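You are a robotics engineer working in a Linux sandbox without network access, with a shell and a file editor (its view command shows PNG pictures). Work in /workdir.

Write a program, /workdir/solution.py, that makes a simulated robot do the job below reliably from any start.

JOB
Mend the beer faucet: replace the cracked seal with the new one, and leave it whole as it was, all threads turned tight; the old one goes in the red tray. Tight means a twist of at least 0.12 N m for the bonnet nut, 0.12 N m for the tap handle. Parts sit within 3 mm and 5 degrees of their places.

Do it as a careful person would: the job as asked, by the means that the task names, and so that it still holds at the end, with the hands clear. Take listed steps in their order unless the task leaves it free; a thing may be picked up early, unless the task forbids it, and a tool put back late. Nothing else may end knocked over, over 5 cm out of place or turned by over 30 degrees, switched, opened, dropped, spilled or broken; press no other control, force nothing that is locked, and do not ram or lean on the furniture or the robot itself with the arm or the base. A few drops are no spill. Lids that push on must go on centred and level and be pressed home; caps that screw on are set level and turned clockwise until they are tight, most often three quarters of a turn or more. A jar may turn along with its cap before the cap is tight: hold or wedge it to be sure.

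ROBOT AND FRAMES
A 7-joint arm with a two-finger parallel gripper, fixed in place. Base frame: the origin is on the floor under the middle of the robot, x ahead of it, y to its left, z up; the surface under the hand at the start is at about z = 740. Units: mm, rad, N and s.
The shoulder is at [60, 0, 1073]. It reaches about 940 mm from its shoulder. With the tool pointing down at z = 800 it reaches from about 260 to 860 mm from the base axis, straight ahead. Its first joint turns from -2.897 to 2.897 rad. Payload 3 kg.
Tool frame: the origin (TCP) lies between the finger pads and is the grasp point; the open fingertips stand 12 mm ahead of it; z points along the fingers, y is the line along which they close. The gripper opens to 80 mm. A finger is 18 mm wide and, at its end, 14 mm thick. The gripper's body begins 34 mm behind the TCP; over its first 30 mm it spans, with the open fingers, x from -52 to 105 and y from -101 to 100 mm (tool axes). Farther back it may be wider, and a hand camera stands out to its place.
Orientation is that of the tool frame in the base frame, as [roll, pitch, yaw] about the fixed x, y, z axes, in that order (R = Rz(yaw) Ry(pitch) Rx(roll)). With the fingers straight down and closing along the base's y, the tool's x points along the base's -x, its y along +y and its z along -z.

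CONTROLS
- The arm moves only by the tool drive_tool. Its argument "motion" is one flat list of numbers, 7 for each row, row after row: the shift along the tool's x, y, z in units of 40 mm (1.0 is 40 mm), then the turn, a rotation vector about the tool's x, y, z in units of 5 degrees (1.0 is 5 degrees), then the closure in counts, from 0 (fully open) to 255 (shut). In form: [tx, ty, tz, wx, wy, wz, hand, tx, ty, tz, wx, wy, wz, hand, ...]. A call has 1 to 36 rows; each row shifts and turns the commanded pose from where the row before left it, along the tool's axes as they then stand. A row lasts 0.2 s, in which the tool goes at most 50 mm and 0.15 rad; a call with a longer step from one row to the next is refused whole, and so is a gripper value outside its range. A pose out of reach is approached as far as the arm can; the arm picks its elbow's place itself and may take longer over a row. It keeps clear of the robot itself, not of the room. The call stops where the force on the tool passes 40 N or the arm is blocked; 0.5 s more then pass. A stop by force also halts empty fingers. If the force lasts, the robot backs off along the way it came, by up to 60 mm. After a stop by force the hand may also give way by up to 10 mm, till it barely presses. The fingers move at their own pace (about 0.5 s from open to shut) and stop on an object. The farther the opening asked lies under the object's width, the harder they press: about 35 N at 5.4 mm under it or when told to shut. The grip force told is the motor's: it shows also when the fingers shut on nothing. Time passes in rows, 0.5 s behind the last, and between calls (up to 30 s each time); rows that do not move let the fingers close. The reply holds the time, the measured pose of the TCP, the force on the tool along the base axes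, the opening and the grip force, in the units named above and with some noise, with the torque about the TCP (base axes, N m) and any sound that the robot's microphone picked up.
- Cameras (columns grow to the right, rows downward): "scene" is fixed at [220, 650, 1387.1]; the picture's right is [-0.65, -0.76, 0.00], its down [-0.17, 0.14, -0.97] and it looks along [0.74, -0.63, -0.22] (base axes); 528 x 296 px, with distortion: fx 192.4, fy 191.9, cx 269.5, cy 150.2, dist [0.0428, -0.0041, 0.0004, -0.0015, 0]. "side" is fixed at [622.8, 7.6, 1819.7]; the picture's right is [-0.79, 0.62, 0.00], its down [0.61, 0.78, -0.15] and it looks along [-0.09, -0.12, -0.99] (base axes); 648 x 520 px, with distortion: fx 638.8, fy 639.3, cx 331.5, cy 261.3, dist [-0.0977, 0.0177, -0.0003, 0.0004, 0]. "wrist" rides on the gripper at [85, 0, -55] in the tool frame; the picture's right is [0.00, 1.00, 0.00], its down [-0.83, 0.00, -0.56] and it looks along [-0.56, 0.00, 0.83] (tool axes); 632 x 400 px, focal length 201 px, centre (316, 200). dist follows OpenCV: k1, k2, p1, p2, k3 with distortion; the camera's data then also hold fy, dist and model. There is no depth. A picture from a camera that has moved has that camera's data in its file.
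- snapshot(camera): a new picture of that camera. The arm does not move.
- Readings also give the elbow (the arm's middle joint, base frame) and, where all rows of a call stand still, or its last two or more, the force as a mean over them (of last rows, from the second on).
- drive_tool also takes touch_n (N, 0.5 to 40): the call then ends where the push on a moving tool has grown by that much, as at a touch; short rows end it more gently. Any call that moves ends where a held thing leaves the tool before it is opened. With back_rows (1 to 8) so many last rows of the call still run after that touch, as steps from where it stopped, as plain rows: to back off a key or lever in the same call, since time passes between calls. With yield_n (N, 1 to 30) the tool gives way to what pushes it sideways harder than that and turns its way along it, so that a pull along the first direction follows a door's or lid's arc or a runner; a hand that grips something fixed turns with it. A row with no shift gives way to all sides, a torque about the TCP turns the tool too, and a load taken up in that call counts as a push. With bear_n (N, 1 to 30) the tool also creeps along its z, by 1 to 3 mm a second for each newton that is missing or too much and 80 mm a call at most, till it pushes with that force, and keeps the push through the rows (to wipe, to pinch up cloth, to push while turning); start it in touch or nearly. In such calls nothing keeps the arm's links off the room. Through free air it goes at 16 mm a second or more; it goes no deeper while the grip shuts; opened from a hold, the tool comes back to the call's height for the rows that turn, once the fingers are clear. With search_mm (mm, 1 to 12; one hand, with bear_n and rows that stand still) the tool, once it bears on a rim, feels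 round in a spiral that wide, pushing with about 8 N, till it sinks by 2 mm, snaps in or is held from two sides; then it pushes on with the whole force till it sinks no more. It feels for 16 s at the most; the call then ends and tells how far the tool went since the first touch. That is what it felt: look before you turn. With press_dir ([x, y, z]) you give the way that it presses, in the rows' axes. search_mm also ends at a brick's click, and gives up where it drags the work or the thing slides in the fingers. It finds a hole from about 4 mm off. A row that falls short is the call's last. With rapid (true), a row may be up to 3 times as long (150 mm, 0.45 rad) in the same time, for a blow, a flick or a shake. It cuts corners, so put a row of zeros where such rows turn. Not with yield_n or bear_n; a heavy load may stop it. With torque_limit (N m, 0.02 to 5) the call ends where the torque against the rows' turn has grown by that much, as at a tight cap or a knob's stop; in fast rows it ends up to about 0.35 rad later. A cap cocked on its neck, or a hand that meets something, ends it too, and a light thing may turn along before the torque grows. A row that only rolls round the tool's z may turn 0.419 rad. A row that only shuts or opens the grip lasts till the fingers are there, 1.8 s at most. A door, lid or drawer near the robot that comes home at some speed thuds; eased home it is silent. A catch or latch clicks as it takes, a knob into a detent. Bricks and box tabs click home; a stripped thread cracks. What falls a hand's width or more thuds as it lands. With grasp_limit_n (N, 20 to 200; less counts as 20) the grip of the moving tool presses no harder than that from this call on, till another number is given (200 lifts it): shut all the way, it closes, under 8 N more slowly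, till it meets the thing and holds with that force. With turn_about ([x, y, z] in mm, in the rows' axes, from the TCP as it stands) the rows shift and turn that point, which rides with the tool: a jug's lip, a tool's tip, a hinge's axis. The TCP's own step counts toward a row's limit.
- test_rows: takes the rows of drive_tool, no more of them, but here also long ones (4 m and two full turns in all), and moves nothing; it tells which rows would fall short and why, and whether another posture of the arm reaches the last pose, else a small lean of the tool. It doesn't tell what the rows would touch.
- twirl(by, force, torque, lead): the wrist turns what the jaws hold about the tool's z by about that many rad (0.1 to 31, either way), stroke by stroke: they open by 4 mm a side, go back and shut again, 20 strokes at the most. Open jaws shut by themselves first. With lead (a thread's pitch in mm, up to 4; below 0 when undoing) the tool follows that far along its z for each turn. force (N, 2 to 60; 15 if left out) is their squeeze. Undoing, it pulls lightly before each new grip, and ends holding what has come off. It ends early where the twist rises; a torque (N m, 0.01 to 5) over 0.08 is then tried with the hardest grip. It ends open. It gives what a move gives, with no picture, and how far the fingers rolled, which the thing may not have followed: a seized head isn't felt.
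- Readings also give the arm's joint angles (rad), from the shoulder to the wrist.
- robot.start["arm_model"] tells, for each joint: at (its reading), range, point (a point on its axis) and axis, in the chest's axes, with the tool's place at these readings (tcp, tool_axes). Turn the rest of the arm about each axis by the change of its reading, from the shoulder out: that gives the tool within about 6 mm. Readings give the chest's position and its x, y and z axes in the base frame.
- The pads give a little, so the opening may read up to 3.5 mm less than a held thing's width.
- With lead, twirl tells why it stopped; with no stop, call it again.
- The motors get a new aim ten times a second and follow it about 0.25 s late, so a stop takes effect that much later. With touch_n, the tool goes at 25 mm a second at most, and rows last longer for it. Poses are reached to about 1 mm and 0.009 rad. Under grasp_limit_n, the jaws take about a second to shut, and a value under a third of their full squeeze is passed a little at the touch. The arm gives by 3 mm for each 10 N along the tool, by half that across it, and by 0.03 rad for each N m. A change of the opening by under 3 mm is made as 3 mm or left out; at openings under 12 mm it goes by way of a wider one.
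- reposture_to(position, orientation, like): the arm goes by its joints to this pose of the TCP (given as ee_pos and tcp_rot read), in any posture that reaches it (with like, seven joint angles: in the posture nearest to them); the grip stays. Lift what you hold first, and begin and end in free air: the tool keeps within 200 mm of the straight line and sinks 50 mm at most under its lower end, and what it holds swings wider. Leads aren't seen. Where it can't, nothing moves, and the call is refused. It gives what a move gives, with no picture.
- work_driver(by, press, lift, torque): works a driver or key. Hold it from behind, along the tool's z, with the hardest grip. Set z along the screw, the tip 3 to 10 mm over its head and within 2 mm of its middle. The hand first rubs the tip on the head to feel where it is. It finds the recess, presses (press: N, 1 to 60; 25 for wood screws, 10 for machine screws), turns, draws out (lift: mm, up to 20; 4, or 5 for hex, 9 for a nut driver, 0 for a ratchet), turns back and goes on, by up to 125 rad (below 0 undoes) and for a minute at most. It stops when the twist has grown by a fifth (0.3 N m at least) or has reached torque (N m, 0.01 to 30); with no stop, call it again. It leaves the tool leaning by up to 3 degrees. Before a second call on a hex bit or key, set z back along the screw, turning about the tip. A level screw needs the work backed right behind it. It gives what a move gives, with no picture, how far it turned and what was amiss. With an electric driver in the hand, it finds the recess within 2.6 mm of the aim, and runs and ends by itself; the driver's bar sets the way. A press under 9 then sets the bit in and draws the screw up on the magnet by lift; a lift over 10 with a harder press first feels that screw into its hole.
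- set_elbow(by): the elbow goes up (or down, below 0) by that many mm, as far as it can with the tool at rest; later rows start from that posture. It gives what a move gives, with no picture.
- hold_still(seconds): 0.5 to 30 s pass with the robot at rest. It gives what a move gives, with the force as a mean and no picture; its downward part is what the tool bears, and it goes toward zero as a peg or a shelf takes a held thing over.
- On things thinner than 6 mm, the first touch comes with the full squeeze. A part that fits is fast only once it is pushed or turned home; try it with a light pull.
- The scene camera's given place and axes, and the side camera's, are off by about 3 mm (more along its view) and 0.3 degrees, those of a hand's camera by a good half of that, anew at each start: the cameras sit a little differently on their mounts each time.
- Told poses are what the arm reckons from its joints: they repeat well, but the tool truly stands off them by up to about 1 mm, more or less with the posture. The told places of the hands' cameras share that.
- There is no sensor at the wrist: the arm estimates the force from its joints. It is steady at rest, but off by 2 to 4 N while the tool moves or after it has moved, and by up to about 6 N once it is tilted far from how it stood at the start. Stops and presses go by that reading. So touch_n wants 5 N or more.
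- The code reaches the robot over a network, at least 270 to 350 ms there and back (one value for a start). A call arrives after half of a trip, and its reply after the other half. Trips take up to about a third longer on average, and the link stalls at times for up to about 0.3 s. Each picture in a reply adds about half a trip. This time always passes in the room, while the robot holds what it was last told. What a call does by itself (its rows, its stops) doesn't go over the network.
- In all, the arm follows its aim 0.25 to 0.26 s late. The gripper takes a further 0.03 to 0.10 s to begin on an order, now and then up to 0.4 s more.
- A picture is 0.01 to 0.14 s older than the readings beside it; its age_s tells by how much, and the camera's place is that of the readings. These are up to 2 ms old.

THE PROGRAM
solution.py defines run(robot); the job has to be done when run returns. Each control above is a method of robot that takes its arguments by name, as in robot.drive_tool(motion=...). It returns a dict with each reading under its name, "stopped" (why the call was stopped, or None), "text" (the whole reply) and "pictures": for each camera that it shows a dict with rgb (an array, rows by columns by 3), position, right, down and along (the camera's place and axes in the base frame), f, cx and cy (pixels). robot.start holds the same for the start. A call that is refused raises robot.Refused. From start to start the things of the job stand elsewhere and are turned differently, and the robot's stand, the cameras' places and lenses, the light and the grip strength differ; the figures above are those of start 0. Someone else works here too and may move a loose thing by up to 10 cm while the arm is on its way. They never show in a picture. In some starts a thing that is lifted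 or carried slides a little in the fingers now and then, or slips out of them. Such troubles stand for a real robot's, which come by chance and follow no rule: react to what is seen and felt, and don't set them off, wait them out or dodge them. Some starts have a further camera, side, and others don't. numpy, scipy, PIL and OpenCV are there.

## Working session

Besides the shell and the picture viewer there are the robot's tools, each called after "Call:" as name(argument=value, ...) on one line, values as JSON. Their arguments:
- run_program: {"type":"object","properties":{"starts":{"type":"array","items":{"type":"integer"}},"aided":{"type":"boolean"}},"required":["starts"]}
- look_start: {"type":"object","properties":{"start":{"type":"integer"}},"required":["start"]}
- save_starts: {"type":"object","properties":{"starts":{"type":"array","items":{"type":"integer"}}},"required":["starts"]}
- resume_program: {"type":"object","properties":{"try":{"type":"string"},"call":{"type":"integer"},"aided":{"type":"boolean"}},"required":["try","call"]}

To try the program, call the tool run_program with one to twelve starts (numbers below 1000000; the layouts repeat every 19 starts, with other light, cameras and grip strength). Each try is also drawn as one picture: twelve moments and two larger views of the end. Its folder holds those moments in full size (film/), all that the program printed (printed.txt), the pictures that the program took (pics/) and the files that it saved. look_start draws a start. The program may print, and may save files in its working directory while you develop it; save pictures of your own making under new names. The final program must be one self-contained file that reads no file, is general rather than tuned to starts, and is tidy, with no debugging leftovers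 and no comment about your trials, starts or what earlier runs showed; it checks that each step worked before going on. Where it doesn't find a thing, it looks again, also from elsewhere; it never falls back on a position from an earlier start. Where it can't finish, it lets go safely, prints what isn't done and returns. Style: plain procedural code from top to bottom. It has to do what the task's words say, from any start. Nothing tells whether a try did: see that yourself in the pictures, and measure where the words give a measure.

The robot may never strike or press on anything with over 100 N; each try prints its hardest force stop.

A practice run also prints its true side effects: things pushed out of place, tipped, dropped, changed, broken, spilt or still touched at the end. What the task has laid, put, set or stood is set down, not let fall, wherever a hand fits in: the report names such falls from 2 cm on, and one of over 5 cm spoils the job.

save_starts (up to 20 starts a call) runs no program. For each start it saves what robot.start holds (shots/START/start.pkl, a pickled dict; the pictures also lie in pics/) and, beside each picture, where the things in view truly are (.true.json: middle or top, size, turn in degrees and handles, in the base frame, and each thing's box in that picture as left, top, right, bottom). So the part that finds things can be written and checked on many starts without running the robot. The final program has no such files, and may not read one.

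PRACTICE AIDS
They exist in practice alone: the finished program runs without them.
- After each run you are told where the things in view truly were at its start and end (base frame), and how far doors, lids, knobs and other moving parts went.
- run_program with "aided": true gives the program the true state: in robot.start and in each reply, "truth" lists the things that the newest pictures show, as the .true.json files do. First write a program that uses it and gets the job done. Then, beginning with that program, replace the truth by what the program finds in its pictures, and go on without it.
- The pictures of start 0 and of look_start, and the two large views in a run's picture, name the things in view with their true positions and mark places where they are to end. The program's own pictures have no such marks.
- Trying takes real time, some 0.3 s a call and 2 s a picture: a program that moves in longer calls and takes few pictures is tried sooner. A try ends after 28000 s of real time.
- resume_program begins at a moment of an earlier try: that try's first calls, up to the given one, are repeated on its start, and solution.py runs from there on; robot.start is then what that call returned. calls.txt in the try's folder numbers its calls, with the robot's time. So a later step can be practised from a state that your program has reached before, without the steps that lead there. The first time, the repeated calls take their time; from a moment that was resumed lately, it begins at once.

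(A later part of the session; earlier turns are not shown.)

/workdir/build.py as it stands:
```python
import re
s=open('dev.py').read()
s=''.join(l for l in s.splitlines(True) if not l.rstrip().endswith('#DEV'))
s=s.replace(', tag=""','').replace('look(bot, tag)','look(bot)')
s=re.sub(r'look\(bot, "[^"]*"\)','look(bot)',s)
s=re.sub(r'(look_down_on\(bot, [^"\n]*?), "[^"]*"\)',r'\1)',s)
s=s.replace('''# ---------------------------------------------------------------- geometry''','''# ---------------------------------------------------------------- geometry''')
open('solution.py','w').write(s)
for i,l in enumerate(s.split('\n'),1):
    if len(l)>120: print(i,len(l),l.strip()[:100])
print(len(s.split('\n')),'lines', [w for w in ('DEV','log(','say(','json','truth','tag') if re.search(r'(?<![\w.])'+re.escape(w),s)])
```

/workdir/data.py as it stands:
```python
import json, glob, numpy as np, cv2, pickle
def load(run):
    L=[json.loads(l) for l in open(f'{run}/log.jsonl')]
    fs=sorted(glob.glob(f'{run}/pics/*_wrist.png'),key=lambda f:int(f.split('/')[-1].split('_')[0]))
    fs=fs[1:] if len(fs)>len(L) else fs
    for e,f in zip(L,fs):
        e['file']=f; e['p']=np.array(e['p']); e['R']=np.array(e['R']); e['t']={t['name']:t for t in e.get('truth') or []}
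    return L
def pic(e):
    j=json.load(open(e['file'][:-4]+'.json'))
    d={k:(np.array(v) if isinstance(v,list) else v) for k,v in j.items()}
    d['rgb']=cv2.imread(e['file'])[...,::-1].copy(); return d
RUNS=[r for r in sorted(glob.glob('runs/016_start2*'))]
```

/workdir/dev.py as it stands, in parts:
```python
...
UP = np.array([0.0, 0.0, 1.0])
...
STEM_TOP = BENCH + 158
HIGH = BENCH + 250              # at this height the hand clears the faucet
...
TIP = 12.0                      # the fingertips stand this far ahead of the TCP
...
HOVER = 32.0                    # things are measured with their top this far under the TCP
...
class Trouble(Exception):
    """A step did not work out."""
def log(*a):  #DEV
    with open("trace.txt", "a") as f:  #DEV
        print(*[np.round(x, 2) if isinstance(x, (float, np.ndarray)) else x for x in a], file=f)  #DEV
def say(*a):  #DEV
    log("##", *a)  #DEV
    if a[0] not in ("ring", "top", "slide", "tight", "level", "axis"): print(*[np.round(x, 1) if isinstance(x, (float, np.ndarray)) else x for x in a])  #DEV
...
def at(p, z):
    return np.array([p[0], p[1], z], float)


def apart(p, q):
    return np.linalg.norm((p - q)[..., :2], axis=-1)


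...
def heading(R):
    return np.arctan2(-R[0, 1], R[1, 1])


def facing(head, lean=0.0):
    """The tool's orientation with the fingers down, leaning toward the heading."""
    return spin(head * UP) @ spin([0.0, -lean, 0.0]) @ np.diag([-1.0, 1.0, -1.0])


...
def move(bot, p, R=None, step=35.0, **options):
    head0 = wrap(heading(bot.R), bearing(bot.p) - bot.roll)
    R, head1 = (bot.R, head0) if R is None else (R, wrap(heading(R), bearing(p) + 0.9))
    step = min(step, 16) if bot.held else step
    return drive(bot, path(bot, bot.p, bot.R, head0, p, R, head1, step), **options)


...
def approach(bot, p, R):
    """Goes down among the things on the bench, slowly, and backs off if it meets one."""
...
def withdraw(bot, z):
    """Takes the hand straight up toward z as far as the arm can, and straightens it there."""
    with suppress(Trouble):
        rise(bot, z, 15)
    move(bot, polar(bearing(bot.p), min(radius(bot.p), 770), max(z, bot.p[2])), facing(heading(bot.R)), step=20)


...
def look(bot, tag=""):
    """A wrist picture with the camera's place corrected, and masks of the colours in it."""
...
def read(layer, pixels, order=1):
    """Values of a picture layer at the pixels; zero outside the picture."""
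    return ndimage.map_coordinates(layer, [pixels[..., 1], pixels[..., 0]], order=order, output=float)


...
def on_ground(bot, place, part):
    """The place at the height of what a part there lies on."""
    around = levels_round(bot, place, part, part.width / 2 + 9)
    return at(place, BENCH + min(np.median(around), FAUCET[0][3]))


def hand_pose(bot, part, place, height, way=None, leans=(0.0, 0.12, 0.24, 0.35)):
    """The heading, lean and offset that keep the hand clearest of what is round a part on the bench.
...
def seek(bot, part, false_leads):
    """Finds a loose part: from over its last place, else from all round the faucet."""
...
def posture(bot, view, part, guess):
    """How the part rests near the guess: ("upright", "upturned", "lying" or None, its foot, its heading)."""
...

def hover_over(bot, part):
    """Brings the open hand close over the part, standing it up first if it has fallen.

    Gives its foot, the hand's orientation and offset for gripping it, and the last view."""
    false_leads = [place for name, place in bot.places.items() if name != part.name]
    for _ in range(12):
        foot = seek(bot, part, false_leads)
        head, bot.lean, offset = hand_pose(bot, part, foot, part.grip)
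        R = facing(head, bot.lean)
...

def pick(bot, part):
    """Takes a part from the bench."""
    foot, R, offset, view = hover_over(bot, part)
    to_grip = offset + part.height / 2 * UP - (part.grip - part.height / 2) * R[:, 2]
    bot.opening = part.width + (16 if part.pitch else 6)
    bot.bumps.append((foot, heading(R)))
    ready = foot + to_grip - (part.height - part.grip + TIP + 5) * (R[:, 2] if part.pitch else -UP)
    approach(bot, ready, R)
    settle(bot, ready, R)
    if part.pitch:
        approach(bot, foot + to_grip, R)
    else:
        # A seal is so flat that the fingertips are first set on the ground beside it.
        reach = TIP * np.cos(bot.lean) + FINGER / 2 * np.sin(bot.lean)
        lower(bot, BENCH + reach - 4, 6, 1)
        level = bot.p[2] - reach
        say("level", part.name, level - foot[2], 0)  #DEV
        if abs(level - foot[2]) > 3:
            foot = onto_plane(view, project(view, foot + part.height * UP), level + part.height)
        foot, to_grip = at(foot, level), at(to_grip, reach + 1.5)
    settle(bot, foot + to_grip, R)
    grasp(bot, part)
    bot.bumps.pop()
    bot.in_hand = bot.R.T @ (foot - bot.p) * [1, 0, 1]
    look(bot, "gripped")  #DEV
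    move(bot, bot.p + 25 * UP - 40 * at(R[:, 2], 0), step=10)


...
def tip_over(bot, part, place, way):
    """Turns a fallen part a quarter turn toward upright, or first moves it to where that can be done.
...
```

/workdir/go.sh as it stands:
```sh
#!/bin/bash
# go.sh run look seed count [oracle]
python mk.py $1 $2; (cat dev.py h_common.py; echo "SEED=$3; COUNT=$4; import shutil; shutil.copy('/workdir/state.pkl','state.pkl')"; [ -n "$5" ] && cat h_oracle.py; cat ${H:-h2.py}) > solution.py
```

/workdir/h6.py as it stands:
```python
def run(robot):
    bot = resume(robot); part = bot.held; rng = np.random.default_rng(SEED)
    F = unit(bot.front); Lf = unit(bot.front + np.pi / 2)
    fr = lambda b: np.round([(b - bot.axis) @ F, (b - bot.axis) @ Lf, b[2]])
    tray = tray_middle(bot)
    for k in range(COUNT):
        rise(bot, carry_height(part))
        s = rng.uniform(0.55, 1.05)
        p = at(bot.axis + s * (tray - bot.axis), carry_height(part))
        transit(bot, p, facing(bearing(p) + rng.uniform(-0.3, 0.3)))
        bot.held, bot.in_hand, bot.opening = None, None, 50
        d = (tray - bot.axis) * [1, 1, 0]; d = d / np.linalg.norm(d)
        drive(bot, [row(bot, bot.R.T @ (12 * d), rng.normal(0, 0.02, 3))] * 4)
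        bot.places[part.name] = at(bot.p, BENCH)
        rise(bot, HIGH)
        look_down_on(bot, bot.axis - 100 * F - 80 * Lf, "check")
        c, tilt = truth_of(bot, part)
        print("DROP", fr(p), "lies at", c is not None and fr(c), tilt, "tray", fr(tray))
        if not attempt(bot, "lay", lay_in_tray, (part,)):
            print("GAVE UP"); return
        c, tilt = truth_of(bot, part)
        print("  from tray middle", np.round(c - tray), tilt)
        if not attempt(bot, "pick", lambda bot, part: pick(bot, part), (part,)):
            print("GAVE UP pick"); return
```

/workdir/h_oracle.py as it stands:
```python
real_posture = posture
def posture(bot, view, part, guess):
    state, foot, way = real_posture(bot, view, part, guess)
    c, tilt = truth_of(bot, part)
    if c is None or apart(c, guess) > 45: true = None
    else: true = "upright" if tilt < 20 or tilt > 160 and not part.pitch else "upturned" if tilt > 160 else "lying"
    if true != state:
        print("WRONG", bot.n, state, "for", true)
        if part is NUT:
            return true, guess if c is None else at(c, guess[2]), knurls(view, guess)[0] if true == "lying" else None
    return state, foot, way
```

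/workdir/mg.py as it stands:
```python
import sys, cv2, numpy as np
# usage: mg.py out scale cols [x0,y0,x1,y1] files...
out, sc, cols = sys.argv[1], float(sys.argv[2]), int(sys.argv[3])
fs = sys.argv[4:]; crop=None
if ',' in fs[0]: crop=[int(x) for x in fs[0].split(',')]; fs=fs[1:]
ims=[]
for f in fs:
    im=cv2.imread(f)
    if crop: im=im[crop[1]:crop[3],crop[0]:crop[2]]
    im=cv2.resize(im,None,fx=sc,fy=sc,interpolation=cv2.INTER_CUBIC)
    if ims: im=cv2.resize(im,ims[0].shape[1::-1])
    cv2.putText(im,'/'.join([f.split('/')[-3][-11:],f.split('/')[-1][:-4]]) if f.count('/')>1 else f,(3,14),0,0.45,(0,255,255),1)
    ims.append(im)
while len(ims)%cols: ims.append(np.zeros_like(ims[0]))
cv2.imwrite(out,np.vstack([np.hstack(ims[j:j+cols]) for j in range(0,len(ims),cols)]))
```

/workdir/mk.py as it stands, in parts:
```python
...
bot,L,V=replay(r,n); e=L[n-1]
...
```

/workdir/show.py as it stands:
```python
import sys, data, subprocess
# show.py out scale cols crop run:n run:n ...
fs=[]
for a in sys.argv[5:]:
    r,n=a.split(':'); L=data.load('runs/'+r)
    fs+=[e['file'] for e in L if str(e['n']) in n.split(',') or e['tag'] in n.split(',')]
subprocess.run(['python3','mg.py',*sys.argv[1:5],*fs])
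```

Call:
resume_program(try="057_start515", call=233, aided=true)

```text
start 515: the program ran to its end; ended at 875 s after 230 calls; force stops 0; side effects: faucet old seal was dropped, not set down; picture: runs/060_start515/film.png
truly, at the start (base frame, mm): new seal middle [164.0, 462.0, 744.0], turned -121.0 degrees; bonnet nut middle [244.0, 612.0, 857.0], turned -45.0 degrees; tap handle middle [244.0, 612.0, 923.0], turned -45.0 degrees; faucet scrap top [375.0, 424.0, 744.0], turned -45.0 degrees
truly, at the end (base frame, mm): new seal middle [164.0, 462.0, 744.0], turned -121.0 degrees; bonnet nut middle [178.0, 553.0, 750.0], turned 168.0 degrees; tap handle middle [136.0, 717.0, 787.0], turned -153.0 degrees; cracked seal middle [334.0, 493.0, 744.0], turned -134.0 degrees; faucet scrap top [375.0, 425.0, 744.0], turned -45.0 degrees; table football ball middle [477.0, 373.0, 761.0], turned -142.0 degrees; odds dish middle [477.0, 373.0, 749.0], turned -52.0 degrees; red tray middle [375.0, 425.0, 752.0], turned -45.0 degrees; beer faucet middle [262.0, 594.0, 819.0], turned -45.0 degrees; faucet leaflet middle [364.0, 762.0, 873.0], turned -43.0 degrees
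DROP [ -31. -200.  926.] lies at [ -32. -201.  748.] 0 tray [ -35. -223.  744.]
  from tray middle [ 1. -0.  4.] 0
DROP [ -34. -218.  926.] lies at [ -34. -222.  748.] 0 tray [ -35. -223.  744.]
  from tray middle [-0.  1.  4.] 0
DROP [ -26. -169.  926.] lies at [ -21. -148.  744.] 180 tray [ -35. -223.  744.]
no match at hover cracked seal
Trying to lay: the cracked seal was not found.
no match at hover cracked seal
Trying to lay: the cracked seal was not found.
no match at hover cracked seal
Trying to lay: the cracked seal was not found.
no match at hover cracked seal
Trying to lay: the cracked seal was not found.
no match at hover cracked seal
Trying to lay: the cracked seal was not found.
GAVE UP
```

```bash
cd /workdir && awk '/LOOK 13 /,/TROUBLE/' runs/060_start515/trace.txt | grep -v -E '^    t' | sed 's/new seal[^;]*; bonnet nut[^;]*; tap handle[^;]*;//' | awk '/fit /{n++; if(n>2)next} !/fit /{n=0} {print}' | cut -c1-170 | head -40; python3 show.py v/a.png 1 2 0,0,632,400 060_start515:14,15,16,17
```

```text
  LOOK 13 high  cracked seal [377.0, 431.0, 748.0] 0;
  blob cracked seal [378.26 432.5  744.8 ] 323.1 1.0
  heading 0.5 0.0 0 13.42
  LOOK 14 hover  cracked seal [377.0, 431.0, 748.0] 0;
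  fit cracked seal [376.92 431.44 744.  ] off [-1.34 -1.06] match 1.0
  posture upright [376.92 431.44 744.  ] None
## level cracked seal 1.0 0
  LOOK 15 gripped  cracked seal [377.0, 431.0, 748.0] 0;
  LOOK 16 tray  cracked seal [396.0, 453.0, 915.0] 1;
  heading 0.6 0.0 0 15.77
  set cracked seal [0.06 1.1  1.  ] True
  LOOK 17 in tray  cracked seal [377.0, 431.0, 748.0] 0;
  fit cracked seal [377.15 431.14 744.  ] off [0.24 1.26] match 1.0
  LOOK 18 high  cracked seal [377.0, 431.0, 748.0] 0;
  blob cracked seal [378.46 431.95 744.8 ] 320.57 1.0
  heading 0.5 0.0 0 15.49
  LOOK 19 hover  cracked seal [377.0, 431.0, 748.0] 0;
  fit cracked seal [377.38 430.91 744.  ] off [-1.08 -1.04] match 1.0
  posture upright [377.38 430.91 744.  ] None
## level cracked seal 0.9 0
  LOOK 20 gripped  cracked seal [378.0, 431.0, 748.0] 0;
  LOOK 21 check  cracked seal [334.0, 493.0, 744.0] 180;
  LOOK 22 high  cracked seal [334.0, 493.0, 744.0] 180;
  LOOK 23 high  cracked seal [334.0, 493.0, 744.0] 180;
  blob cracked seal [444.46 383.03 744.8 ] 175.35 0.59
  blob cracked seal [334.33 492.44 744.8 ] 181.25 0.94
  LOOK 24 high  cracked seal [334.0, 493.0, 744.0] 180;
  blob cracked seal [336.27 493.66 744.8 ] 87.32 0.96
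  heading 1.1 0.35 -5 -18.77
  LOOK 25 hover 
  fit cracked seal [344.24 507.34 740.  ] off [ 7.97 13.68] match 0.22
  fit cracked seal [345.9  508.62 740.  ] off [ 9.63 14.97] match 0.27
  posture None [348.93 488.99 740.  ] 0.81
## no match at hover cracked seal
  LOOK 26 high  cracked seal [334.0, 493.0, 744.0] 180;
  LOOK 27 high  cracked seal [334.0, 493.0, 744.0] 180;
  blob cracked seal [443.97 382.22 744.8 ] 139.17 0.69
  blob cracked seal [332.58 492.5  744.8 ] 172.85 0.99
  LOOK 28 high  cracked seal [334.0, 493.0, 744.0] 180;
  blob cracked seal [336.25 489.4  744.8 ] 292.78 1.0
```

View /workdir/v/a.png

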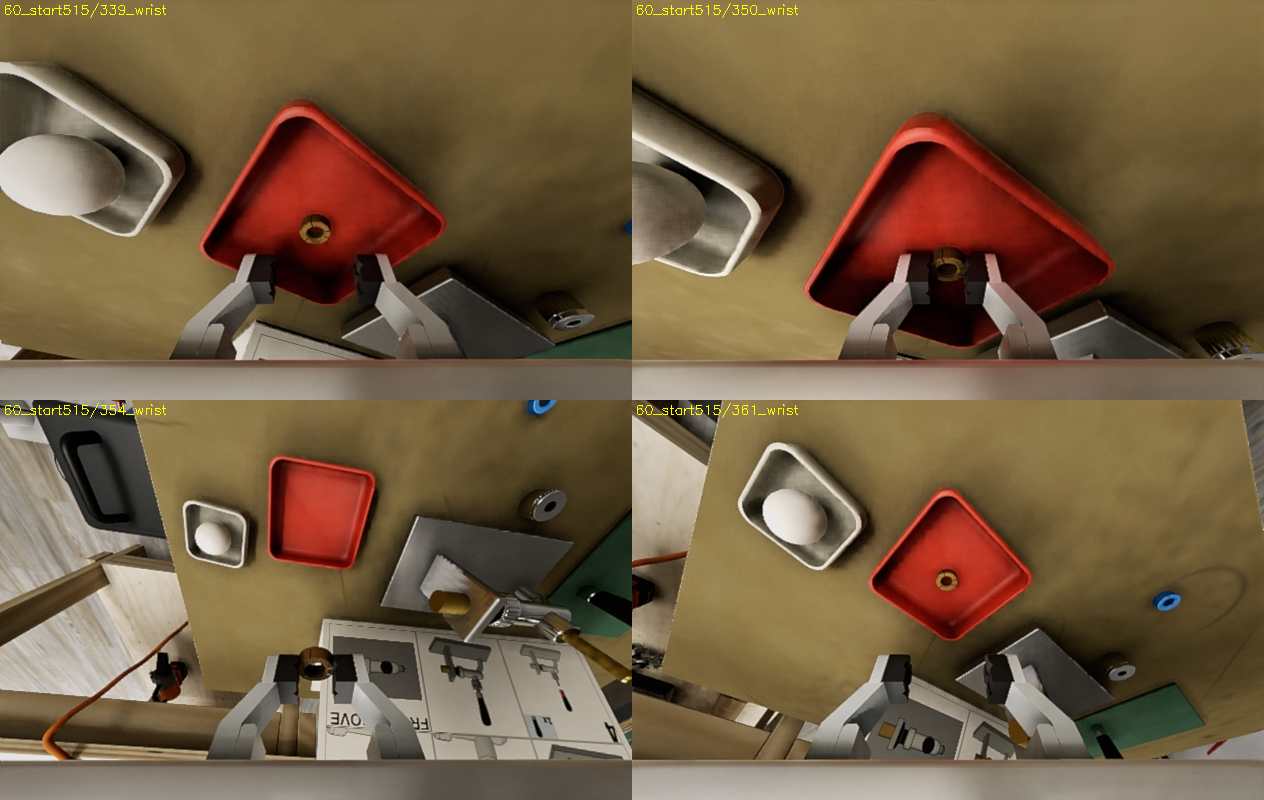

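```bash
cd /workdir && grep -E "heading|posture|hover" runs/060_start515/trace.txt | tail -20 | sed 's/new seal[^;]*; bonnet nut[^;]*; tap handle[^;]*;//' | cut -c1-120; python3 - <<'E'
import data
print([e['n'] for e in data.load('runs/060_start515') if e['tag']=='hover'])
E
python3 show.py v/a.png 1 2 0,0,632,400 060_start515:24,25,28,29
```

```text
  heading 1.1 0.35 -5 -18.77
  LOOK 25 hover 
  posture None [348.93 488.99 740.  ] 0.81
## no match at hover cracked seal
  heading 1.2 0.35 -5 -18.97
  LOOK 34 hover 
  posture None [344.66 485.11 740.  ] 0.73
## no match at hover cracked seal
  heading 1.2 0.35 -5 -19.92
  LOOK 43 hover 
  posture None [352.29 493.5  740.  ] 0.67
## no match at hover cracked seal
  heading 1.0 0.35 -5 -28.89
  LOOK 52 hover 
  posture None [316.61 516.3  740.  ] 0.68
## no match at hover cracked seal
  heading 1.2 0.35 -5 -18.97
  LOOK 63 hover 
  posture None [352.02 494.03 740.  ] 0.6
## no match at hover cracked seal
[4, 9, 14, 19, 25, 34, 43, 52, 63]
```

View /workdir/v/a.png

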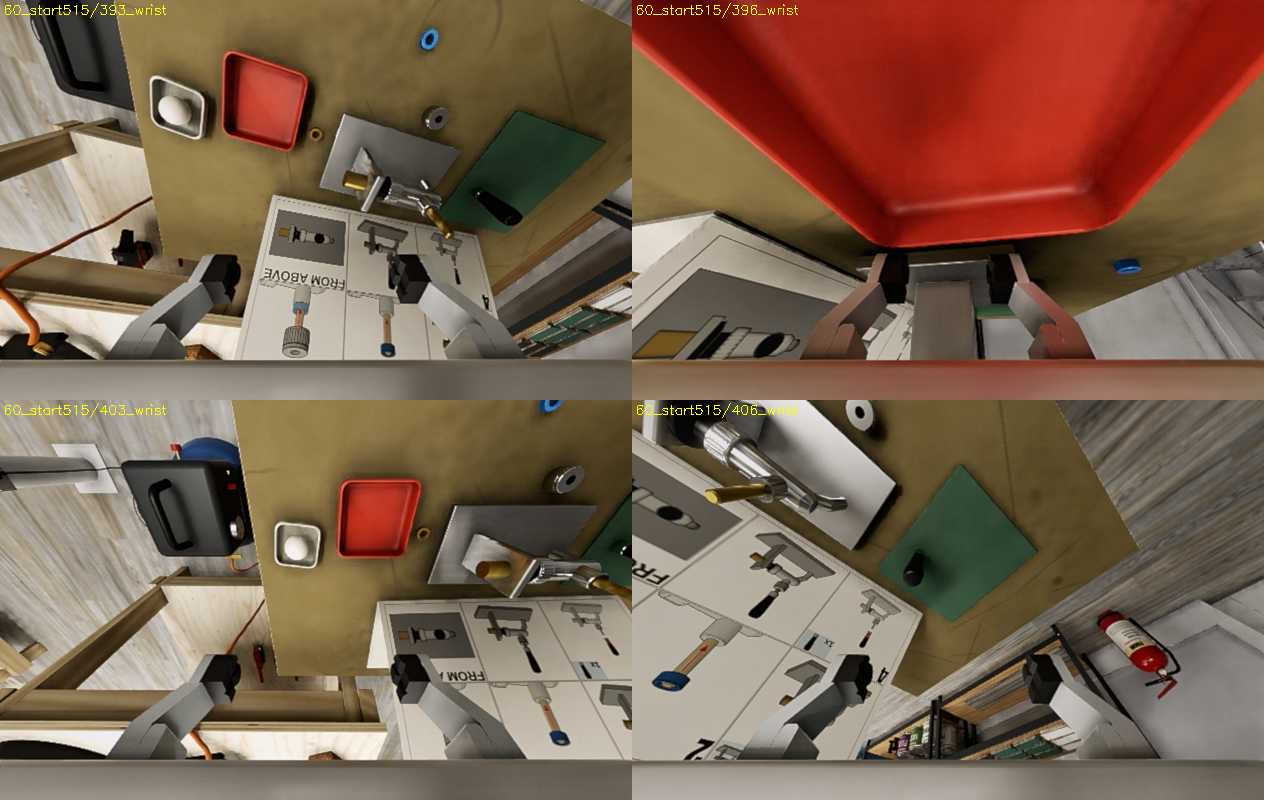

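```bash
cd /workdir && python3 - <<'E'
s=open('dev.py').read()
a=s.index("def hover_over"); b=s.index("def pick(")
new='''def inspect(bot, part, foot, R):
    """The part's posture and a view of it: from close by, or from steeply above if something hides it there.

    Only over an upright part does the hand stay low."""
    above = at(foot - 200 * R[:, 2], bot.p[2])
    move(bot, above, R)
    for _ in range(3):
        approach(bot, foot + part.height * UP - HOVER * R[:, 2], R)
        view = look(bot, "hover")
        state, found, way = posture(bot, view, part, foot)
        log("  posture", state, found, way)  #DEV
        if state != "upright":
            break
        if apart(found, foot) < 4:
            return state, found, way, view
        foot = found
    move(bot, above)
    if state in ("upturned", "lying"):
        return state, found, way, view
    approach(bot, at(foot, STEM_TOP + 2 * TIP), facing(heading(R)))
    view = look(bot, "steep")
    move(bot, above, R)
    return *posture(bot, view, part, foot), view


def hover_over(bot, part):
    """Brings the open hand over the part, standing it up first if it has fallen.

    Gives its foot, the hand's orientation and offset for gripping it, and the last view."""
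    false_leads = [place for name, place in bot.places.items() if name != part.name]
    for _ in range(12):
        guess = seek(bot, part, false_leads)
        head, bot.lean, offset = hand_pose(bot, part, guess, part.grip)
        R = facing(head, bot.lean)
        bot.opening = part.width + 22
        state, foot, way, view = inspect(bot, part, guess, R)
        log("  inspected", state, foot, way)  #DEV
        if state == "upright":
            return foot, R, offset, view
        if state is None:
            say("no match at hover", part.name)  #DEV
            false_leads.append(guess)
        else:
            print(f"The {part.name} has fallen over; standing it up.")
            tip_over(bot, part, on_ground(bot, foot, part), way)
            withdraw(bot, HIGH)
    raise Trouble(f"the {part.name} does not stand upright")


'''
s=s[:a]+new+s[b:]
open('dev.py','w').write(s)
E
sed -i 's/s = rng.uniform(0.55, 1.05)/s = rng.uniform(0.62, 0.85)/' h6.py && H=h6.py ./go.sh 057_start515 21 24 8; rm -f trace.txt
```

```text
tray cracked seal CALL 233 382.9 s snapshot {'new seal': array([164., 462., 740.]), 'bonnet nut': array([178., 553., 740.]), 'tap handle': array([136., 717., 740.])}
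```

Call:
resume_program(try="057_start515", call=233, aided=true)

```text
start 515: the program ran to its end; ended at 983 s after 227 calls; force stops 0; side effects: faucet scrap was pushed out of place; faucet old seal is still touched; picture: runs/061_start515/film.png
truly, at the start (base frame, mm): new seal middle [164.0, 462.0, 744.0], turned -121.0 degrees; bonnet nut middle [244.0, 612.0, 857.0], turned -45.0 degrees; tap handle middle [244.0, 612.0, 923.0], turned -45.0 degrees; faucet scrap top [375.0, 424.0, 744.0], turned -45.0 degrees
truly, at the end (base frame, mm): new seal middle [164.0, 462.0, 744.0], turned -121.0 degrees; bonnet nut middle [178.0, 553.0, 750.0], turned 168.0 degrees; tap handle middle [136.0, 717.0, 787.0], turned -153.0 degrees; cracked seal middle [406.0, 504.0, 748.0], turned 62.0 degrees; faucet scrap top [284.0, 443.0, 753.0], turned 51.0 degrees; red tray middle [283.0, 442.0, 761.0], turned 51.0 degrees; table football ball middle [477.0, 373.0, 761.0], turned -142.0 degrees; odds dish middle [477.0, 373.0, 749.0], turned -52.0 degrees; beer faucet middle [262.0, 594.0, 819.0], turned -45.0 degrees; faucet leaflet middle [364.0, 762.0, 873.0], turned -43.0 degrees; bar mat middle [81.0, 732.0, 743.0], turned -45.0 degrees
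DROP [ -24. -155.  926.] lies at [ -11. -158.  744.] 0 tray [ -35. -223.  744.]
  from tray middle [ 2. -1.  4.] 0
DROP [ -26. -168.  926.] lies at [ -24. -150.  744.] 180 tray [ -35. -223.  744.]
  from tray middle [ 1. -2.  4.] 180
DROP [ -27. -175.  926.] lies at [ -26. -172.  749.] 90 tray [ -35. -223.  744.]
The cracked seal has fallen over; standing it up.
  from tray middle [-91.  21.  15.] 10
The cracked seal has fallen over; standing it up.
Trying to pick: the cracked seal found no footing.
Trying to pick: the cracked seal found no footing.
Trying to pick: the cracked seal found no footing.
Trying to pick: the cracked seal found no footing.
Trying to pick: the cracked seal found no footing.
Trying to pick: the cracked seal found no footing.
GAVE UP pick
```

```bash
cd /workdir && awk '/LOOK 2[0-9] check/,/LOOK 36 /' runs/061_start515/trace.txt | grep -v "fit " | sed 's/new seal[^;]*; bonnet nut[^;]*; tap handle[^;]*;//' | cut -c1-150 | awk '/posture lying/{f=1} f' | head -36; grep -E "LOOK|inspected" runs/061_start515/trace.txt | sed 's/new seal[^;]*; bonnet nut[^;]*; tap handle[^;]*;//' | cut -c1-80 | sed -n 1,14p
```

```text
  LOOK 1 check  cracked seal [348.0, 493.0, 744.0] 0;
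  LOOK 2 high  cracked seal [348.0, 493.0, 744.0] 0;
  LOOK 3 high  cracked seal [348.0, 493.0, 744.0] 0;
  LOOK 4 hover 
  LOOK 5 steep  cracked seal [348.0, 493.0, 744.0] 0;
  inspected upright [347.67 494.43 740.  ] None
  LOOK 6 gripped 
  LOOK 7 tray  cracked seal [395.0, 445.0, 915.0] 14;
  LOOK 8 in tray  cracked seal [379.0, 429.0, 748.0] 0;
  LOOK 9 high  cracked seal [379.0, 429.0, 748.0] 0;
  LOOK 10 hover  cracked seal [379.0, 429.0, 748.0] 0;
  inspected upright [378.82 429.11 744.  ] None
  LOOK 11 gripped  cracked seal [379.0, 429.0, 748.0] 0;
  LOOK 12 check  cracked seal [333.0, 489.0, 744.0] 180;
```

```bash
cd /workdir && grep -v "fit " runs/061_start515/trace.txt | sed 's/new seal[^;]*; bonnet nut[^;]*; tap handle[^;]*;//' | cut -c1-140 | awk '/inspected lying/{f=1} f' | head -34; grep -E "LOOK" runs/061_start515/trace.txt | sed 's/new seal[^;]*; bonnet nut[^;]*; tap handle[^;]*;//' | cut -c1-80 | sed -n 22,40p
```

```text
  inspected lying [347.62 466.11 744.  ] 0.51
  swing -182.54 -0.51 -0.77
  heading 0.15 0.0 0 1.35
    t661.5 p[348.0, 466.6, 990.3] r[-3.14, -0.001, -1.979] F[1.1, 1.1, 0.0] Tz-0.06 w35.5 q7 -0.112 
    t671.0 p[347.8, 465.6, 772.6] r[-3.14, -0.002, -1.974] F[0.5, -0.3, 0.1] Tz-0.2 w35.5 q7 0.009 
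    t673.5 p[348.2, 466.3, 757.4] r[-3.141, -0.002, -1.974] F[0.4, 1.7, 0.4] Tz-0.14 w35.5 q7 0.017 
    t679.3 p[348.3, 466.3, 757.7] r[-3.141, -0.002, -1.974] F[0.2, 1.4, 0.7] Tz-0.17 w10.7 q7 0.016 
    t680.8 p[348.0, 466.2, 782.8] r[-3.141, -0.002, -1.974] F[0.5, 0.7, -0.7] Tz0.02 w10.7 q7 0.003 
    t685.7 p[347.6, 465.9, 925.9] r[-3.141, -0.002, -1.974] F[0.2, 1.5, -1.0] Tz-0.07 w10.7 q7 -0.089 
    t687.9 p[252.6, 451.5, 925.5] r[3.141, 0.002, -1.967] F[2.0, 1.5, 0.3] Tz-0.13 w10.7 q7 0.019 
  LOOK 29 spot  cracked seal [255.0, 460.0, 917.0] 90;
  spot [240. 408. 740.] 1.3
    t693.0 p[239.7, 408.3, 925.0] r[-3.141, 0.003, -0.683] F[1.1, 0.3, -0.1] Tz-0.18 w10.7 q7 -1.333 
    t699.9 p[239.3, 409.0, 774.5] r[-3.14, -0.005, -0.689] F[0.1, 0.2, -0.6] Tz-0.1 w10.7 q7 -1.066 
    t702.4 p[239.4, 409.6, 767.7] r[-3.128, -0.005, -0.689] F[0.6, -0.2, 2.2] Tz-0.07 w10.7 q7 -1.042 stopped in row 8: the force on the too
  set cracked seal [-0.63  0.91 14.  ] True
    t703.6 p[239.2, 408.7, 766.6] r[-3.14, 0.0, -0.689] F[-0.3, -0.2, 1.7] Tz-0.07 w37.7 q7 -1.059 
  LOOK 30 laid  cracked seal [218.0, 400.0, 744.0] 0;
    t708.0 p[238.9, 409.1, 990.1] r[-3.14, 0.0, -0.689] F[1.4, 0.3, -1.2] Tz-0.02 w37.7 q7 -1.367 
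    t709.0 p[238.7, 409.2, 990.5] r[-3.14, -0.001, -0.689] F[1.3, 0.5, -1.2] Tz-0.04 w37.7 q7 -1.367 
    t711.6 p[240.0, 408.4, 989.8] r[3.14, 0.0, -1.997] F[1.8, 1.0, -1.1] Tz-0.03 w79.9 q7 -0.096 
  LOOK 31 high  cracked seal [218.0, 400.0, 744.0] 0;
  blob cracked seal [219.64 400.57 744.8 ] 201.8 1.0
  heading -0.3 0.0 0 13.82
    t714.4 p[219.6, 399.7, 989.2] r[-3.133, -0.002, -2.244] F[1.3, 0.5, 0.0] Tz-0.06 w59.9 q7 0.159 
    t723.7 p[219.5, 401.2, 779.8] r[-3.14, -0.004, -2.245] F[0.6, -0.3, -0.9] Tz-0.09 w40.0 q7 0.646 
  LOOK 32 hover  cracked seal [218.0, 400.0, 744.0] 0;
  posture upright [217.57 399.36 740.  ] None
  inspected upright [217.57 399.36 740.  ] None
    t725.7 p[217.5, 399.5, 765.2] r[3.14, 0.002, -2.253] F[0.4, 0.4, -0.5] Tz-0.15 w25.2 q7 0.696 
    t726.8 p[217.7, 399.4, 765.4] r[3.14, 0.002, -2.253] F[0.3, 0.3, -0.2] Tz-0.14 w25.2 q7 0.695 
    t730.6 p[217.4, 399.8, 752.8] r[3.14, 0.002, -2.253] F[1.1, 0.3, 1.3] Tz-0.17 w25.2 q7 0.723 stopped in row 15: the force on the tool ch
## level cracked seal 0.8 0
    t731.8 p[217.5, 399.1, 754.0] r[3.14, 0.002, -2.253] F[-0.1, 0.5, 0.1] Tz-0.2 w25.2 q7 0.721 
  LOOK 22 gripped  cracked seal [379.0, 427.0, 748.0] 180;
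  LOOK 23 check  cracked seal [347.0, 473.0, 749.0] 90;
  LOOK 24 high  cracked seal [347.0, 473.0, 749.0] 90;
  LOOK 25 high  cracked seal [347.0, 473.0, 749.0] 90;
  LOOK 26 high  cracked seal [347.0, 473.0, 749.0] 90;
  LOOK 27 hover  cracked seal [347.0, 473.0, 749.0] 90;
  LOOK 28 steep  cracked seal [347.0, 473.0, 749.0] 90;
  LOOK 29 spot  cracked seal [255.0, 460.0, 917.0] 90;
  LOOK 30 laid  cracked seal [218.0, 400.0, 744.0] 0;
  LOOK 31 high  cracked seal [218.0, 400.0, 744.0] 0;
  LOOK 32 hover  cracked seal [218.0, 400.0, 744.0] 0;
  LOOK 33 gripped  cracked seal [218.0, 400.0, 744.0] 0;
  LOOK 34 tray  cracked seal [304.0, 481.0, 915.0] 0;
  LOOK 35 in tray  cracked seal [286.0, 451.0, 759.0] 10;
  LOOK 36 high  cracked seal [286.0, 451.0, 759.0] 10;
  LOOK 37 hover  cracked seal [286.0, 451.0, 759.0] 10;
  LOOK 38 spot  cracked seal [379.0, 369.0, 913.0] 6;
  LOOK 39 spot  cracked seal [447.0, 517.0, 912.0] 6;
  LOOK 40 spot  cracked seal [421.0, 515.0, 912.0] 6;
```

```bash
cd /workdir && sed -i 's/def inspect(/def examine(/; s/= inspect(bot/= examine(bot/' dev.py && cp dev.py dev_v8.py && python3 build.py && python3 -c "import solution" && cp solution.py cand_v8.py && grep -n "def examine" -A45 solution.py && rm -f trace.txt log.jsonl
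```

```text
1204 lines []
793:def examine(bot, part, foot, R):
794-    """The part's posture and a view of it: from close by, or from steeply above if something hides it there.
795-
796-    Only over an upright part does the hand stay low."""
797-    above = at(foot - 200 * R[:, 2], bot.p[2])
798-    move(bot, above, R)
799-    for _ in range(3):
800-        approach(bot, foot + part.height * UP - HOVER * R[:, 2], R)
801-        view = look(bot)
802-        state, found, way = posture(bot, view, part, foot)
803-        if state != "upright":
804-            break
805-        if apart(found, foot) < 4:
806-            return state, found, way, view
807-        foot = found
808-    move(bot, above)
809-    if state in ("upturned", "lying"):
810-        return state, found, way, view
811-    approach(bot, at(foot, STEM_TOP + 2 * TIP), facing(heading(R)))
812-    view = look(bot)
813-    move(bot, above, R)
814-    return *posture(bot, view, part, foot), view
815-
816-
817-def hover_over(bot, part):
818-    """Brings the open hand over the part, standing it up first if it has fallen.
819-
820-    Gives its foot, the hand's orientation and offset for gripping it, and the last view."""
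821-    false_leads = [place for name, place in bot.places.items() if name != part.name]
822-    for _ in range(12):
823-        guess = seek(bot, part, false_leads)
824-        head, bot.lean, offset = hand_pose(bot, part, guess, part.grip)
825-        R = facing(head, bot.lean)
826-        bot.opening = part.width + 22
827-        state, foot, way, view = examine(bot, part, guess, R)
828-        if state == "upright":
829-            return foot, R, offset, view
830-        if state is None:
831-            false_leads.append(guess)
832-        else:
833-            print(f"The {part.name} has fallen over; standing it up.")
834-            tip_over(bot, part, on_ground(bot, foot, part), way)
835-            withdraw(bot, HIGH)
836-    raise Trouble(f"the {part.name} does not stand upright")
837-
838-
```

Call:
run_program(starts=[600,601,602,603,604,605,606,607,608,609,610,611])

```text
start 600: the program ran to its end; ended at 859 s after 520 calls; force stops 0; side effects: none; picture: runs/062_start600/film.png
truly, at the start (base frame, mm): new seal middle [409.0, 296.0, 744.0], turned -54.0 degrees; bonnet nut middle [505.0, 310.0, 857.0], turned -90.0 degrees; tap handle middle [505.0, 310.0, 923.0], turned -90.0 degrees; faucet scrap top [465.0, 85.0, 744.0], turned -90.0 degrees
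truly, at the end (base frame, mm): new seal middle [506.0, 311.0, 859.0], turned -57.0 degrees; bonnet nut middle [505.0, 311.0, 858.0], turned 174.0 degrees; tap handle middle [505.0, 311.0, 924.0], turned 173.0 degrees; cracked seal middle [474.0, 86.0, 748.0], turned -50.0 degrees; faucet scrap top [465.0, 85.0, 744.0], turned -90.0 degrees; beer faucet middle [505.0, 286.0, 819.0], turned -90.0 degrees; faucet leaflet middle [702.0, 329.0, 873.0], turned -90.0 degrees; bar mat middle [475.0, 510.0, 743.0], turned -90.0 degrees; red tray middle [465.0, 85.0, 752.0], turned -90.0 degrees; table football ball middle [544.0, -24.0, 761.0], turned 175.0 degrees
The faucet is mended.

start 601: the program ran to its end; ended at 851 s after 497 calls; force stops 0; side effects: none; picture: runs/062_start601/film.png
truly, at the start (base frame, mm): new seal middle [375.0, 218.0, 744.0], turned -152.0 degrees; bonnet nut middle [505.0, 310.0, 857.0], turned -90.0 degrees; tap handle middle [505.0, 310.0, 923.0], turned -90.0 degrees; faucet scrap top [465.0, 85.0, 744.0], turned -90.0 degrees
truly, at the end (base frame, mm): new seal middle [506.0, 311.0, 859.0], turned 173.0 degrees; bonnet nut middle [506.0, 311.0, 857.0], turned 69.0 degrees; tap handle middle [506.0, 311.0, 924.0], turned -174.0 degrees; cracked seal middle [466.0, 87.0, 748.0], turned -55.0 degrees; faucet scrap top [465.0, 85.0, 744.0], turned -90.0 degrees; beer faucet middle [506.0, 286.0, 819.0], turned -91.0 degrees; faucet leaflet middle [719.0, 310.0, 873.0], turned -89.0 degrees; bar mat middle [475.0, 510.0, 743.0], turned -90.0 degrees; red tray middle [465.0, 85.0, 752.0], turned -90.0 degrees; table football ball middle [587.0, -18.0, 761.0], turned 178.0 degrees
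The faucet is mended.

start 602: the program ran to its end; ended at 926 s after 538 calls; force stops 0; side effects: none; picture: runs/062_start602/film.png
truly, at the start (base frame, mm): new seal middle [472.0, 338.0, 744.0], turned 0.0 degrees; bonnet nut middle [605.0, 260.0, 857.0], turned -90.0 degrees; tap handle middle [605.0, 260.0, 923.0], turned -90.0 degrees; faucet scrap top [565.0, 35.0, 744.0], turned -90.0 degrees; table football ball middle [675.0, -37.0, 761.0], turned 168.0 degrees; red tray middle [565.0, 35.0, 752.0], turned -90.0 degrees
truly, at the end (base frame, mm): new seal middle [607.0, 260.0, 859.0], turned -47.0 degrees; bonnet nut middle [606.0, 260.0, 858.0], turned 129.0 degrees; tap handle middle [606.0, 260.0, 924.0], turned 139.0 degrees; cracked seal middle [571.0, 37.0, 748.0], turned -73.0 degrees; faucet scrap top [565.0, 35.0, 744.0], turned -90.0 degrees; beer faucet middle [606.0, 235.0, 819.0], turned -91.0 degrees; faucet leaflet middle [800.0, 340.0, 873.0], turned -90.0 degrees; bar mat middle [575.0, 460.0, 743.0], turned -90.0 degrees; red tray middle [565.0, 35.0, 752.0], turned -90.0 degrees; table football ball middle [675.0, -37.0, 761.0], turned 168.0 degrees; odds dish middle [675.0, -37.0, 749.0], turned -102.0 degrees
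The faucet is mended.

start 603: the program ran to its end; ended at 1095 s after 636 calls; force stops 0; side effects: none; picture: runs/062_start603/film.png
truly, at the start (base frame, mm): new seal middle [190.0, 659.0, 744.0], turned 115.0 degrees; bonnet nut middle [315.0, 682.0, 857.0], turned -45.0 degrees; tap handle middle [315.0, 682.0, 923.0], turned -45.0 degrees; faucet scrap top [445.0, 495.0, 744.0], turned -45.0 degrees
truly, at the end (base frame, mm): new seal middle [315.0, 683.0, 859.0], turned 3.0 degrees; bonnet nut middle [315.0, 683.0, 858.0], turned 114.0 degrees; tap handle middle [315.0, 683.0, 924.0], turned 180.0 degrees; cracked seal middle [449.0, 500.0, 748.0], turned -91.0 degrees; faucet scrap top [445.0, 495.0, 744.0], turned -45.0 degrees; beer faucet middle [333.0, 666.0, 819.0], turned -45.0 degrees; faucet leaflet middle [455.0, 836.0, 873.0], turned -47.0 degrees; bar mat middle [152.0, 803.0, 743.0], turned -45.0 degrees; red tray middle [445.0, 495.0, 752.0], turned -45.0 degrees; table football ball middle [585.0, 513.0, 761.0], turned -137.0 degrees; odds dish middle [585.0, 513.0, 749.0], turned -47.0 degrees
Trying to screw the bonnet nut tight: the bonnet nut did not go all the way home.
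The faucet is mended.

start 604: the program ran to its end; ended at 1046 s after 621 calls; force stops 0; side effects: none; picture: runs/062_start604/film.png
truly, at the start (base frame, mm): new seal middle [368.0, 252.0, 744.0], turned 159.0 degrees; bonnet nut middle [555.0, 360.0, 857.0], turned -90.0 degrees; tap handle middle [555.0, 360.0, 923.0], turned -90.0 degrees; faucet scrap top [515.0, 135.0, 744.0], turned -90.0 degrees
truly, at the end (base frame, mm): new seal middle [557.0, 361.0, 859.0], turned 120.0 degrees; bonnet nut middle [557.0, 361.0, 858.0], turned 12.0 degrees; tap handle middle [557.0, 361.0, 924.0], turned 157.0 degrees; cracked seal middle [518.0, 136.0, 748.0], turned -64.0 degrees; faucet scrap top [515.0, 135.0, 744.0], turned -90.0 degrees; beer faucet middle [557.0, 336.0, 819.0], turned -91.0 degrees; faucet leaflet middle [755.0, 388.0, 873.0], turned -88.0 degrees; bar mat middle [525.0, 560.0, 743.0], turned -90.0 degrees; red tray middle [515.0, 135.0, 752.0], turned -90.0 degrees; table football ball middle [629.0, 26.0, 761.0], turned 177.0 degrees
Trying to screw the bonnet nut tight: the bonnet nut did not go all the way home.
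The faucet is mended.

start 605: the program ran to its end; ended at 842 s after 493 calls; force stops 0; side effects: none; picture: runs/062_start605/film.png
truly, at the start (base frame, mm): new seal middle [522.0, 660.0, 750.0], turned 102.0 degrees; bonnet nut middle [605.0, 410.0, 857.0], turned -90.0 degrees; tap handle middle [605.0, 410.0, 923.0], turned -90.0 degrees; faucet scrap top [565.0, 185.0, 744.0], turned -90.0 degrees; red tray middle [565.0, 185.0, 752.0], turned -90.0 degrees
truly, at the end (base frame, mm): new seal middle [606.0, 411.0, 859.0], turned 86.0 degrees; bonnet nut middle [606.0, 411.0, 858.0], turned 138.0 degrees; tap handle middle [606.0, 411.0, 924.0], turned 120.0 degrees; cracked seal middle [568.0, 187.0, 748.0], turned -61.0 degrees; faucet scrap top [565.0, 185.0, 744.0], turned -90.0 degrees; beer faucet middle [606.0, 386.0, 819.0], turned -90.0 degrees; faucet leaflet middle [793.0, 451.0, 873.0], turned -90.0 degrees; red tray middle [565.0, 185.0, 752.0], turned -90.0 degrees; bar mat middle [504.0, 645.0, 743.0], turned -84.0 degrees; table football ball middle [723.0, 160.0, 761.0], turned -162.0 degrees; odds dish middle [723.0, 160.0, 749.0], turned -72.0 degrees
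The faucet is mended.

start 606: the program ran to its end; ended at 860 s after 510 calls; force stops 0; side effects: none; picture: runs/062_start606/film.png
truly, at the start (base frame, mm): new seal middle [38.0, 649.0, 750.0], turned 151.0 degrees; bonnet nut middle [279.0, 647.0, 857.0], turned -45.0 degrees; tap handle middle [279.0, 647.0, 923.0], turned -45.0 degrees; faucet scrap top [410.0, 460.0, 744.0], turned -45.0 degrees
truly, at the end (base frame, mm): new seal middle [279.0, 649.0, 859.0], turned 104.0 degrees; bonnet nut middle [279.0, 648.0, 858.0], turned -133.0 degrees; tap handle middle [279.0, 648.0, 924.0], turned -167.0 degrees; cracked seal middle [412.0, 464.0, 748.0], turned -14.0 degrees; faucet scrap top [410.0, 460.0, 744.0], turned -45.0 degrees; beer faucet middle [297.0, 630.0, 819.0], turned -45.0 degrees; faucet leaflet middle [404.0, 802.0, 873.0], turned -44.0 degrees; red tray middle [410.0, 460.0, 752.0], turned -45.0 degrees; bar mat middle [45.0, 747.0, 743.0], turned -42.0 degrees; table football ball middle [564.0, 539.0, 761.0], turned -154.0 degrees; odds dish middle [564.0, 539.0, 749.0], turned -64.0 degrees
The faucet is mended.

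start 607: the program ran to its end; ended at 849 s after 490 calls; force stops 0; side effects: none; picture: runs/062_start607/film.png
truly, at the start (base frame, mm): new seal middle [408.0, 621.0, 750.0], turned -99.0 degrees; bonnet nut middle [505.0, 360.0, 857.0], turned -90.0 degrees; tap handle middle [505.0, 360.0, 923.0], turned -90.0 degrees; faucet scrap top [465.0, 135.0, 744.0], turned -90.0 degrees; red tray middle [465.0, 135.0, 752.0], turned -90.0 degrees; beer faucet middle [505.0, 335.0, 819.0], turned -90.0 degrees; table football ball middle [570.0, 70.0, 761.0], turned 176.0 degrees
truly, at the end (base frame, mm): new seal middle [507.0, 362.0, 859.0], turned -158.0 degrees; bonnet nut middle [506.0, 362.0, 858.0], turned 61.0 degrees; tap handle middle [506.0, 362.0, 924.0], turned 164.0 degrees; cracked seal middle [468.0, 137.0, 748.0], turned -48.0 degrees; faucet scrap top [465.0, 135.0, 744.0], turned -90.0 degrees; beer faucet middle [506.0, 337.0, 819.0], turned -90.0 degrees; faucet leaflet middle [692.0, 373.0, 873.0], turned -90.0 degrees; bar mat middle [463.0, 578.0, 743.0], turned -80.0 degrees; red tray middle [465.0, 135.0, 752.0], turned -90.0 degrees; table football ball middle [570.0, 70.0, 761.0], turned 176.0 degrees; odds dish middle [570.0, 70.0, 749.0], turned -94.0 degrees
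The faucet is mended.

start 608: the program ran to its end; ended at 903 s after 513 calls; force stops 0; side effects: none; picture: runs/062_start608/film.png
truly, at the start (base frame, mm): new seal middle [702.0, 25.0, 750.0], turned 121.0 degrees; bonnet nut middle [647.0, -138.0, 857.0], turned -135.0 degrees; tap handle middle [647.0, -138.0, 923.0], turned -135.0 degrees; faucet scrap top [460.0, -269.0, 744.0], turned -135.0 degrees
truly, at the end (base frame, mm): new seal middle [648.0, -138.0, 859.0], turned 64.0 degrees; bonnet nut middle [648.0, -137.0, 858.0], turned 96.0 degrees; tap handle middle [648.0, -137.0, 924.0], turned 126.0 degrees; cracked seal middle [465.0, -272.0, 748.0], turned -90.0 degrees; faucet scrap top [460.0, -269.0, 744.0], turned -135.0 degrees; beer faucet middle [630.0, -155.0, 819.0], turned -135.0 degrees; faucet leaflet middle [810.0, -251.0, 873.0], turned -134.0 degrees; red tray middle [460.0, -269.0, 752.0], turned -135.0 degrees; table football ball middle [536.0, -371.0, 761.0], turned 125.0 degrees; bar mat middle [774.0, 69.0, 743.0], turned -140.0 degrees; odds dish middle [536.0, -371.0, 749.0], turned -145.0 degrees
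The faucet is mended.

start 609: the program ran to its end; ended at 888 s after 505 calls; force stops 0; side effects: none; picture: runs/062_start609/film.png
truly, at the start (base frame, mm): new seal middle [129.0, 460.0, 744.0], turned 71.0 degrees; bonnet nut middle [209.0, 576.0, 857.0], turned -45.0 degrees; tap handle middle [209.0, 576.0, 923.0], turned -45.0 degrees; faucet scrap top [339.0, 389.0, 744.0], turned -45.0 degrees; red tray middle [339.0, 389.0, 752.0], turned -45.0 degrees; beer faucet middle [226.0, 559.0, 819.0], turned -45.0 degrees; table football ball middle [417.0, 453.0, 761.0], turned -134.0 degrees; odds dish middle [417.0, 453.0, 749.0], turned -44.0 degrees
truly, at the end (base frame, mm): new seal middle [209.0, 578.0, 859.0], turned 35.0 degrees; bonnet nut middle [209.0, 577.0, 858.0], turned -167.0 degrees; tap handle middle [209.0, 577.0, 924.0], turned -144.0 degrees; cracked seal middle [345.0, 397.0, 748.0], turned 5.0 degrees; faucet scrap top [339.0, 389.0, 744.0], turned -45.0 degrees; beer faucet middle [226.0, 560.0, 819.0], turned -45.0 degrees; faucet leaflet middle [363.0, 731.0, 873.0], turned -45.0 degrees; bar mat middle [46.0, 697.0, 743.0], turned -45.0 degrees; table football ball middle [417.0, 453.0, 761.0], turned -134.0 degrees; red tray middle [339.0, 389.0, 752.0], turned -45.0 degrees; odds dish middle [417.0, 453.0, 749.0], turned -44.0 degrees
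The faucet is mended.

start 610: the program ran to its end; ended at 896 s after 515 calls; force stops 0; side effects: none; picture: runs/062_start610/film.png
truly, at the start (base frame, mm): new seal middle [164.0, 462.0, 744.0], turned -121.0 degrees; bonnet nut middle [244.0, 612.0, 857.0], turned -45.0 degrees; tap handle middle [244.0, 612.0, 923.0], turned -45.0 degrees; faucet scrap top [375.0, 424.0, 744.0], turned -45.0 degrees
truly, at the end (base frame, mm): new seal middle [244.0, 613.0, 859.0], turned -154.0 degrees; bonnet nut middle [244.0, 613.0, 858.0], turned -171.0 degrees; tap handle middle [244.0, 613.0, 924.0], turned -171.0 degrees; cracked seal middle [378.0, 430.0, 748.0], turned -95.0 degrees; faucet scrap top [375.0, 424.0, 744.0], turned -45.0 degrees; beer faucet middle [262.0, 595.0, 819.0], turned -45.0 degrees; faucet leaflet middle [364.0, 762.0, 873.0], turned -43.0 degrees; bar mat middle [81.0, 732.0, 743.0], turned -45.0 degrees; red tray middle [375.0, 424.0, 752.0], turned -45.0 degrees; table football ball middle [477.0, 373.0, 761.0], turned -142.0 degrees
The faucet is mended.

start 611: the program ran to its end; ended at 863 s after 499 calls; force stops 0; side effects: none; picture: runs/062_start611/film.png
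truly, at the start (base frame, mm): new seal middle [47.0, 604.0, 744.0], turned -143.0 degrees; bonnet nut middle [173.0, 612.0, 857.0], turned -45.0 degrees; tap handle middle [173.0, 612.0, 923.0], turned -45.0 degrees; faucet scrap top [304.0, 424.0, 744.0], turned -45.0 degrees; red tray middle [304.0, 424.0, 752.0], turned -45.0 degrees; table football ball middle [466.0, 447.0, 761.0], turned -133.0 degrees
truly, at the end (base frame, mm): new seal middle [172.0, 614.0, 859.0], turned 113.0 degrees; bonnet nut middle [172.0, 614.0, 858.0], turned 171.0 degrees; tap handle middle [172.0, 614.0, 924.0], turned -159.0 degrees; cracked seal middle [314.0, 426.0, 748.0], turned -10.0 degrees; faucet scrap top [304.0, 424.0, 744.0], turned -45.0 degrees; beer faucet middle [189.0, 596.0, 819.0], turned -44.0 degrees; faucet leaflet middle [301.0, 790.0, 873.0], turned -45.0 degrees; bar mat middle [10.0, 732.0, 743.0], turned -45.0 degrees; red tray middle [304.0, 424.0, 752.0], turned -45.0 degrees; table football ball middle [466.0, 447.0, 761.0], turned -133.0 degrees
The faucet is mended.
```

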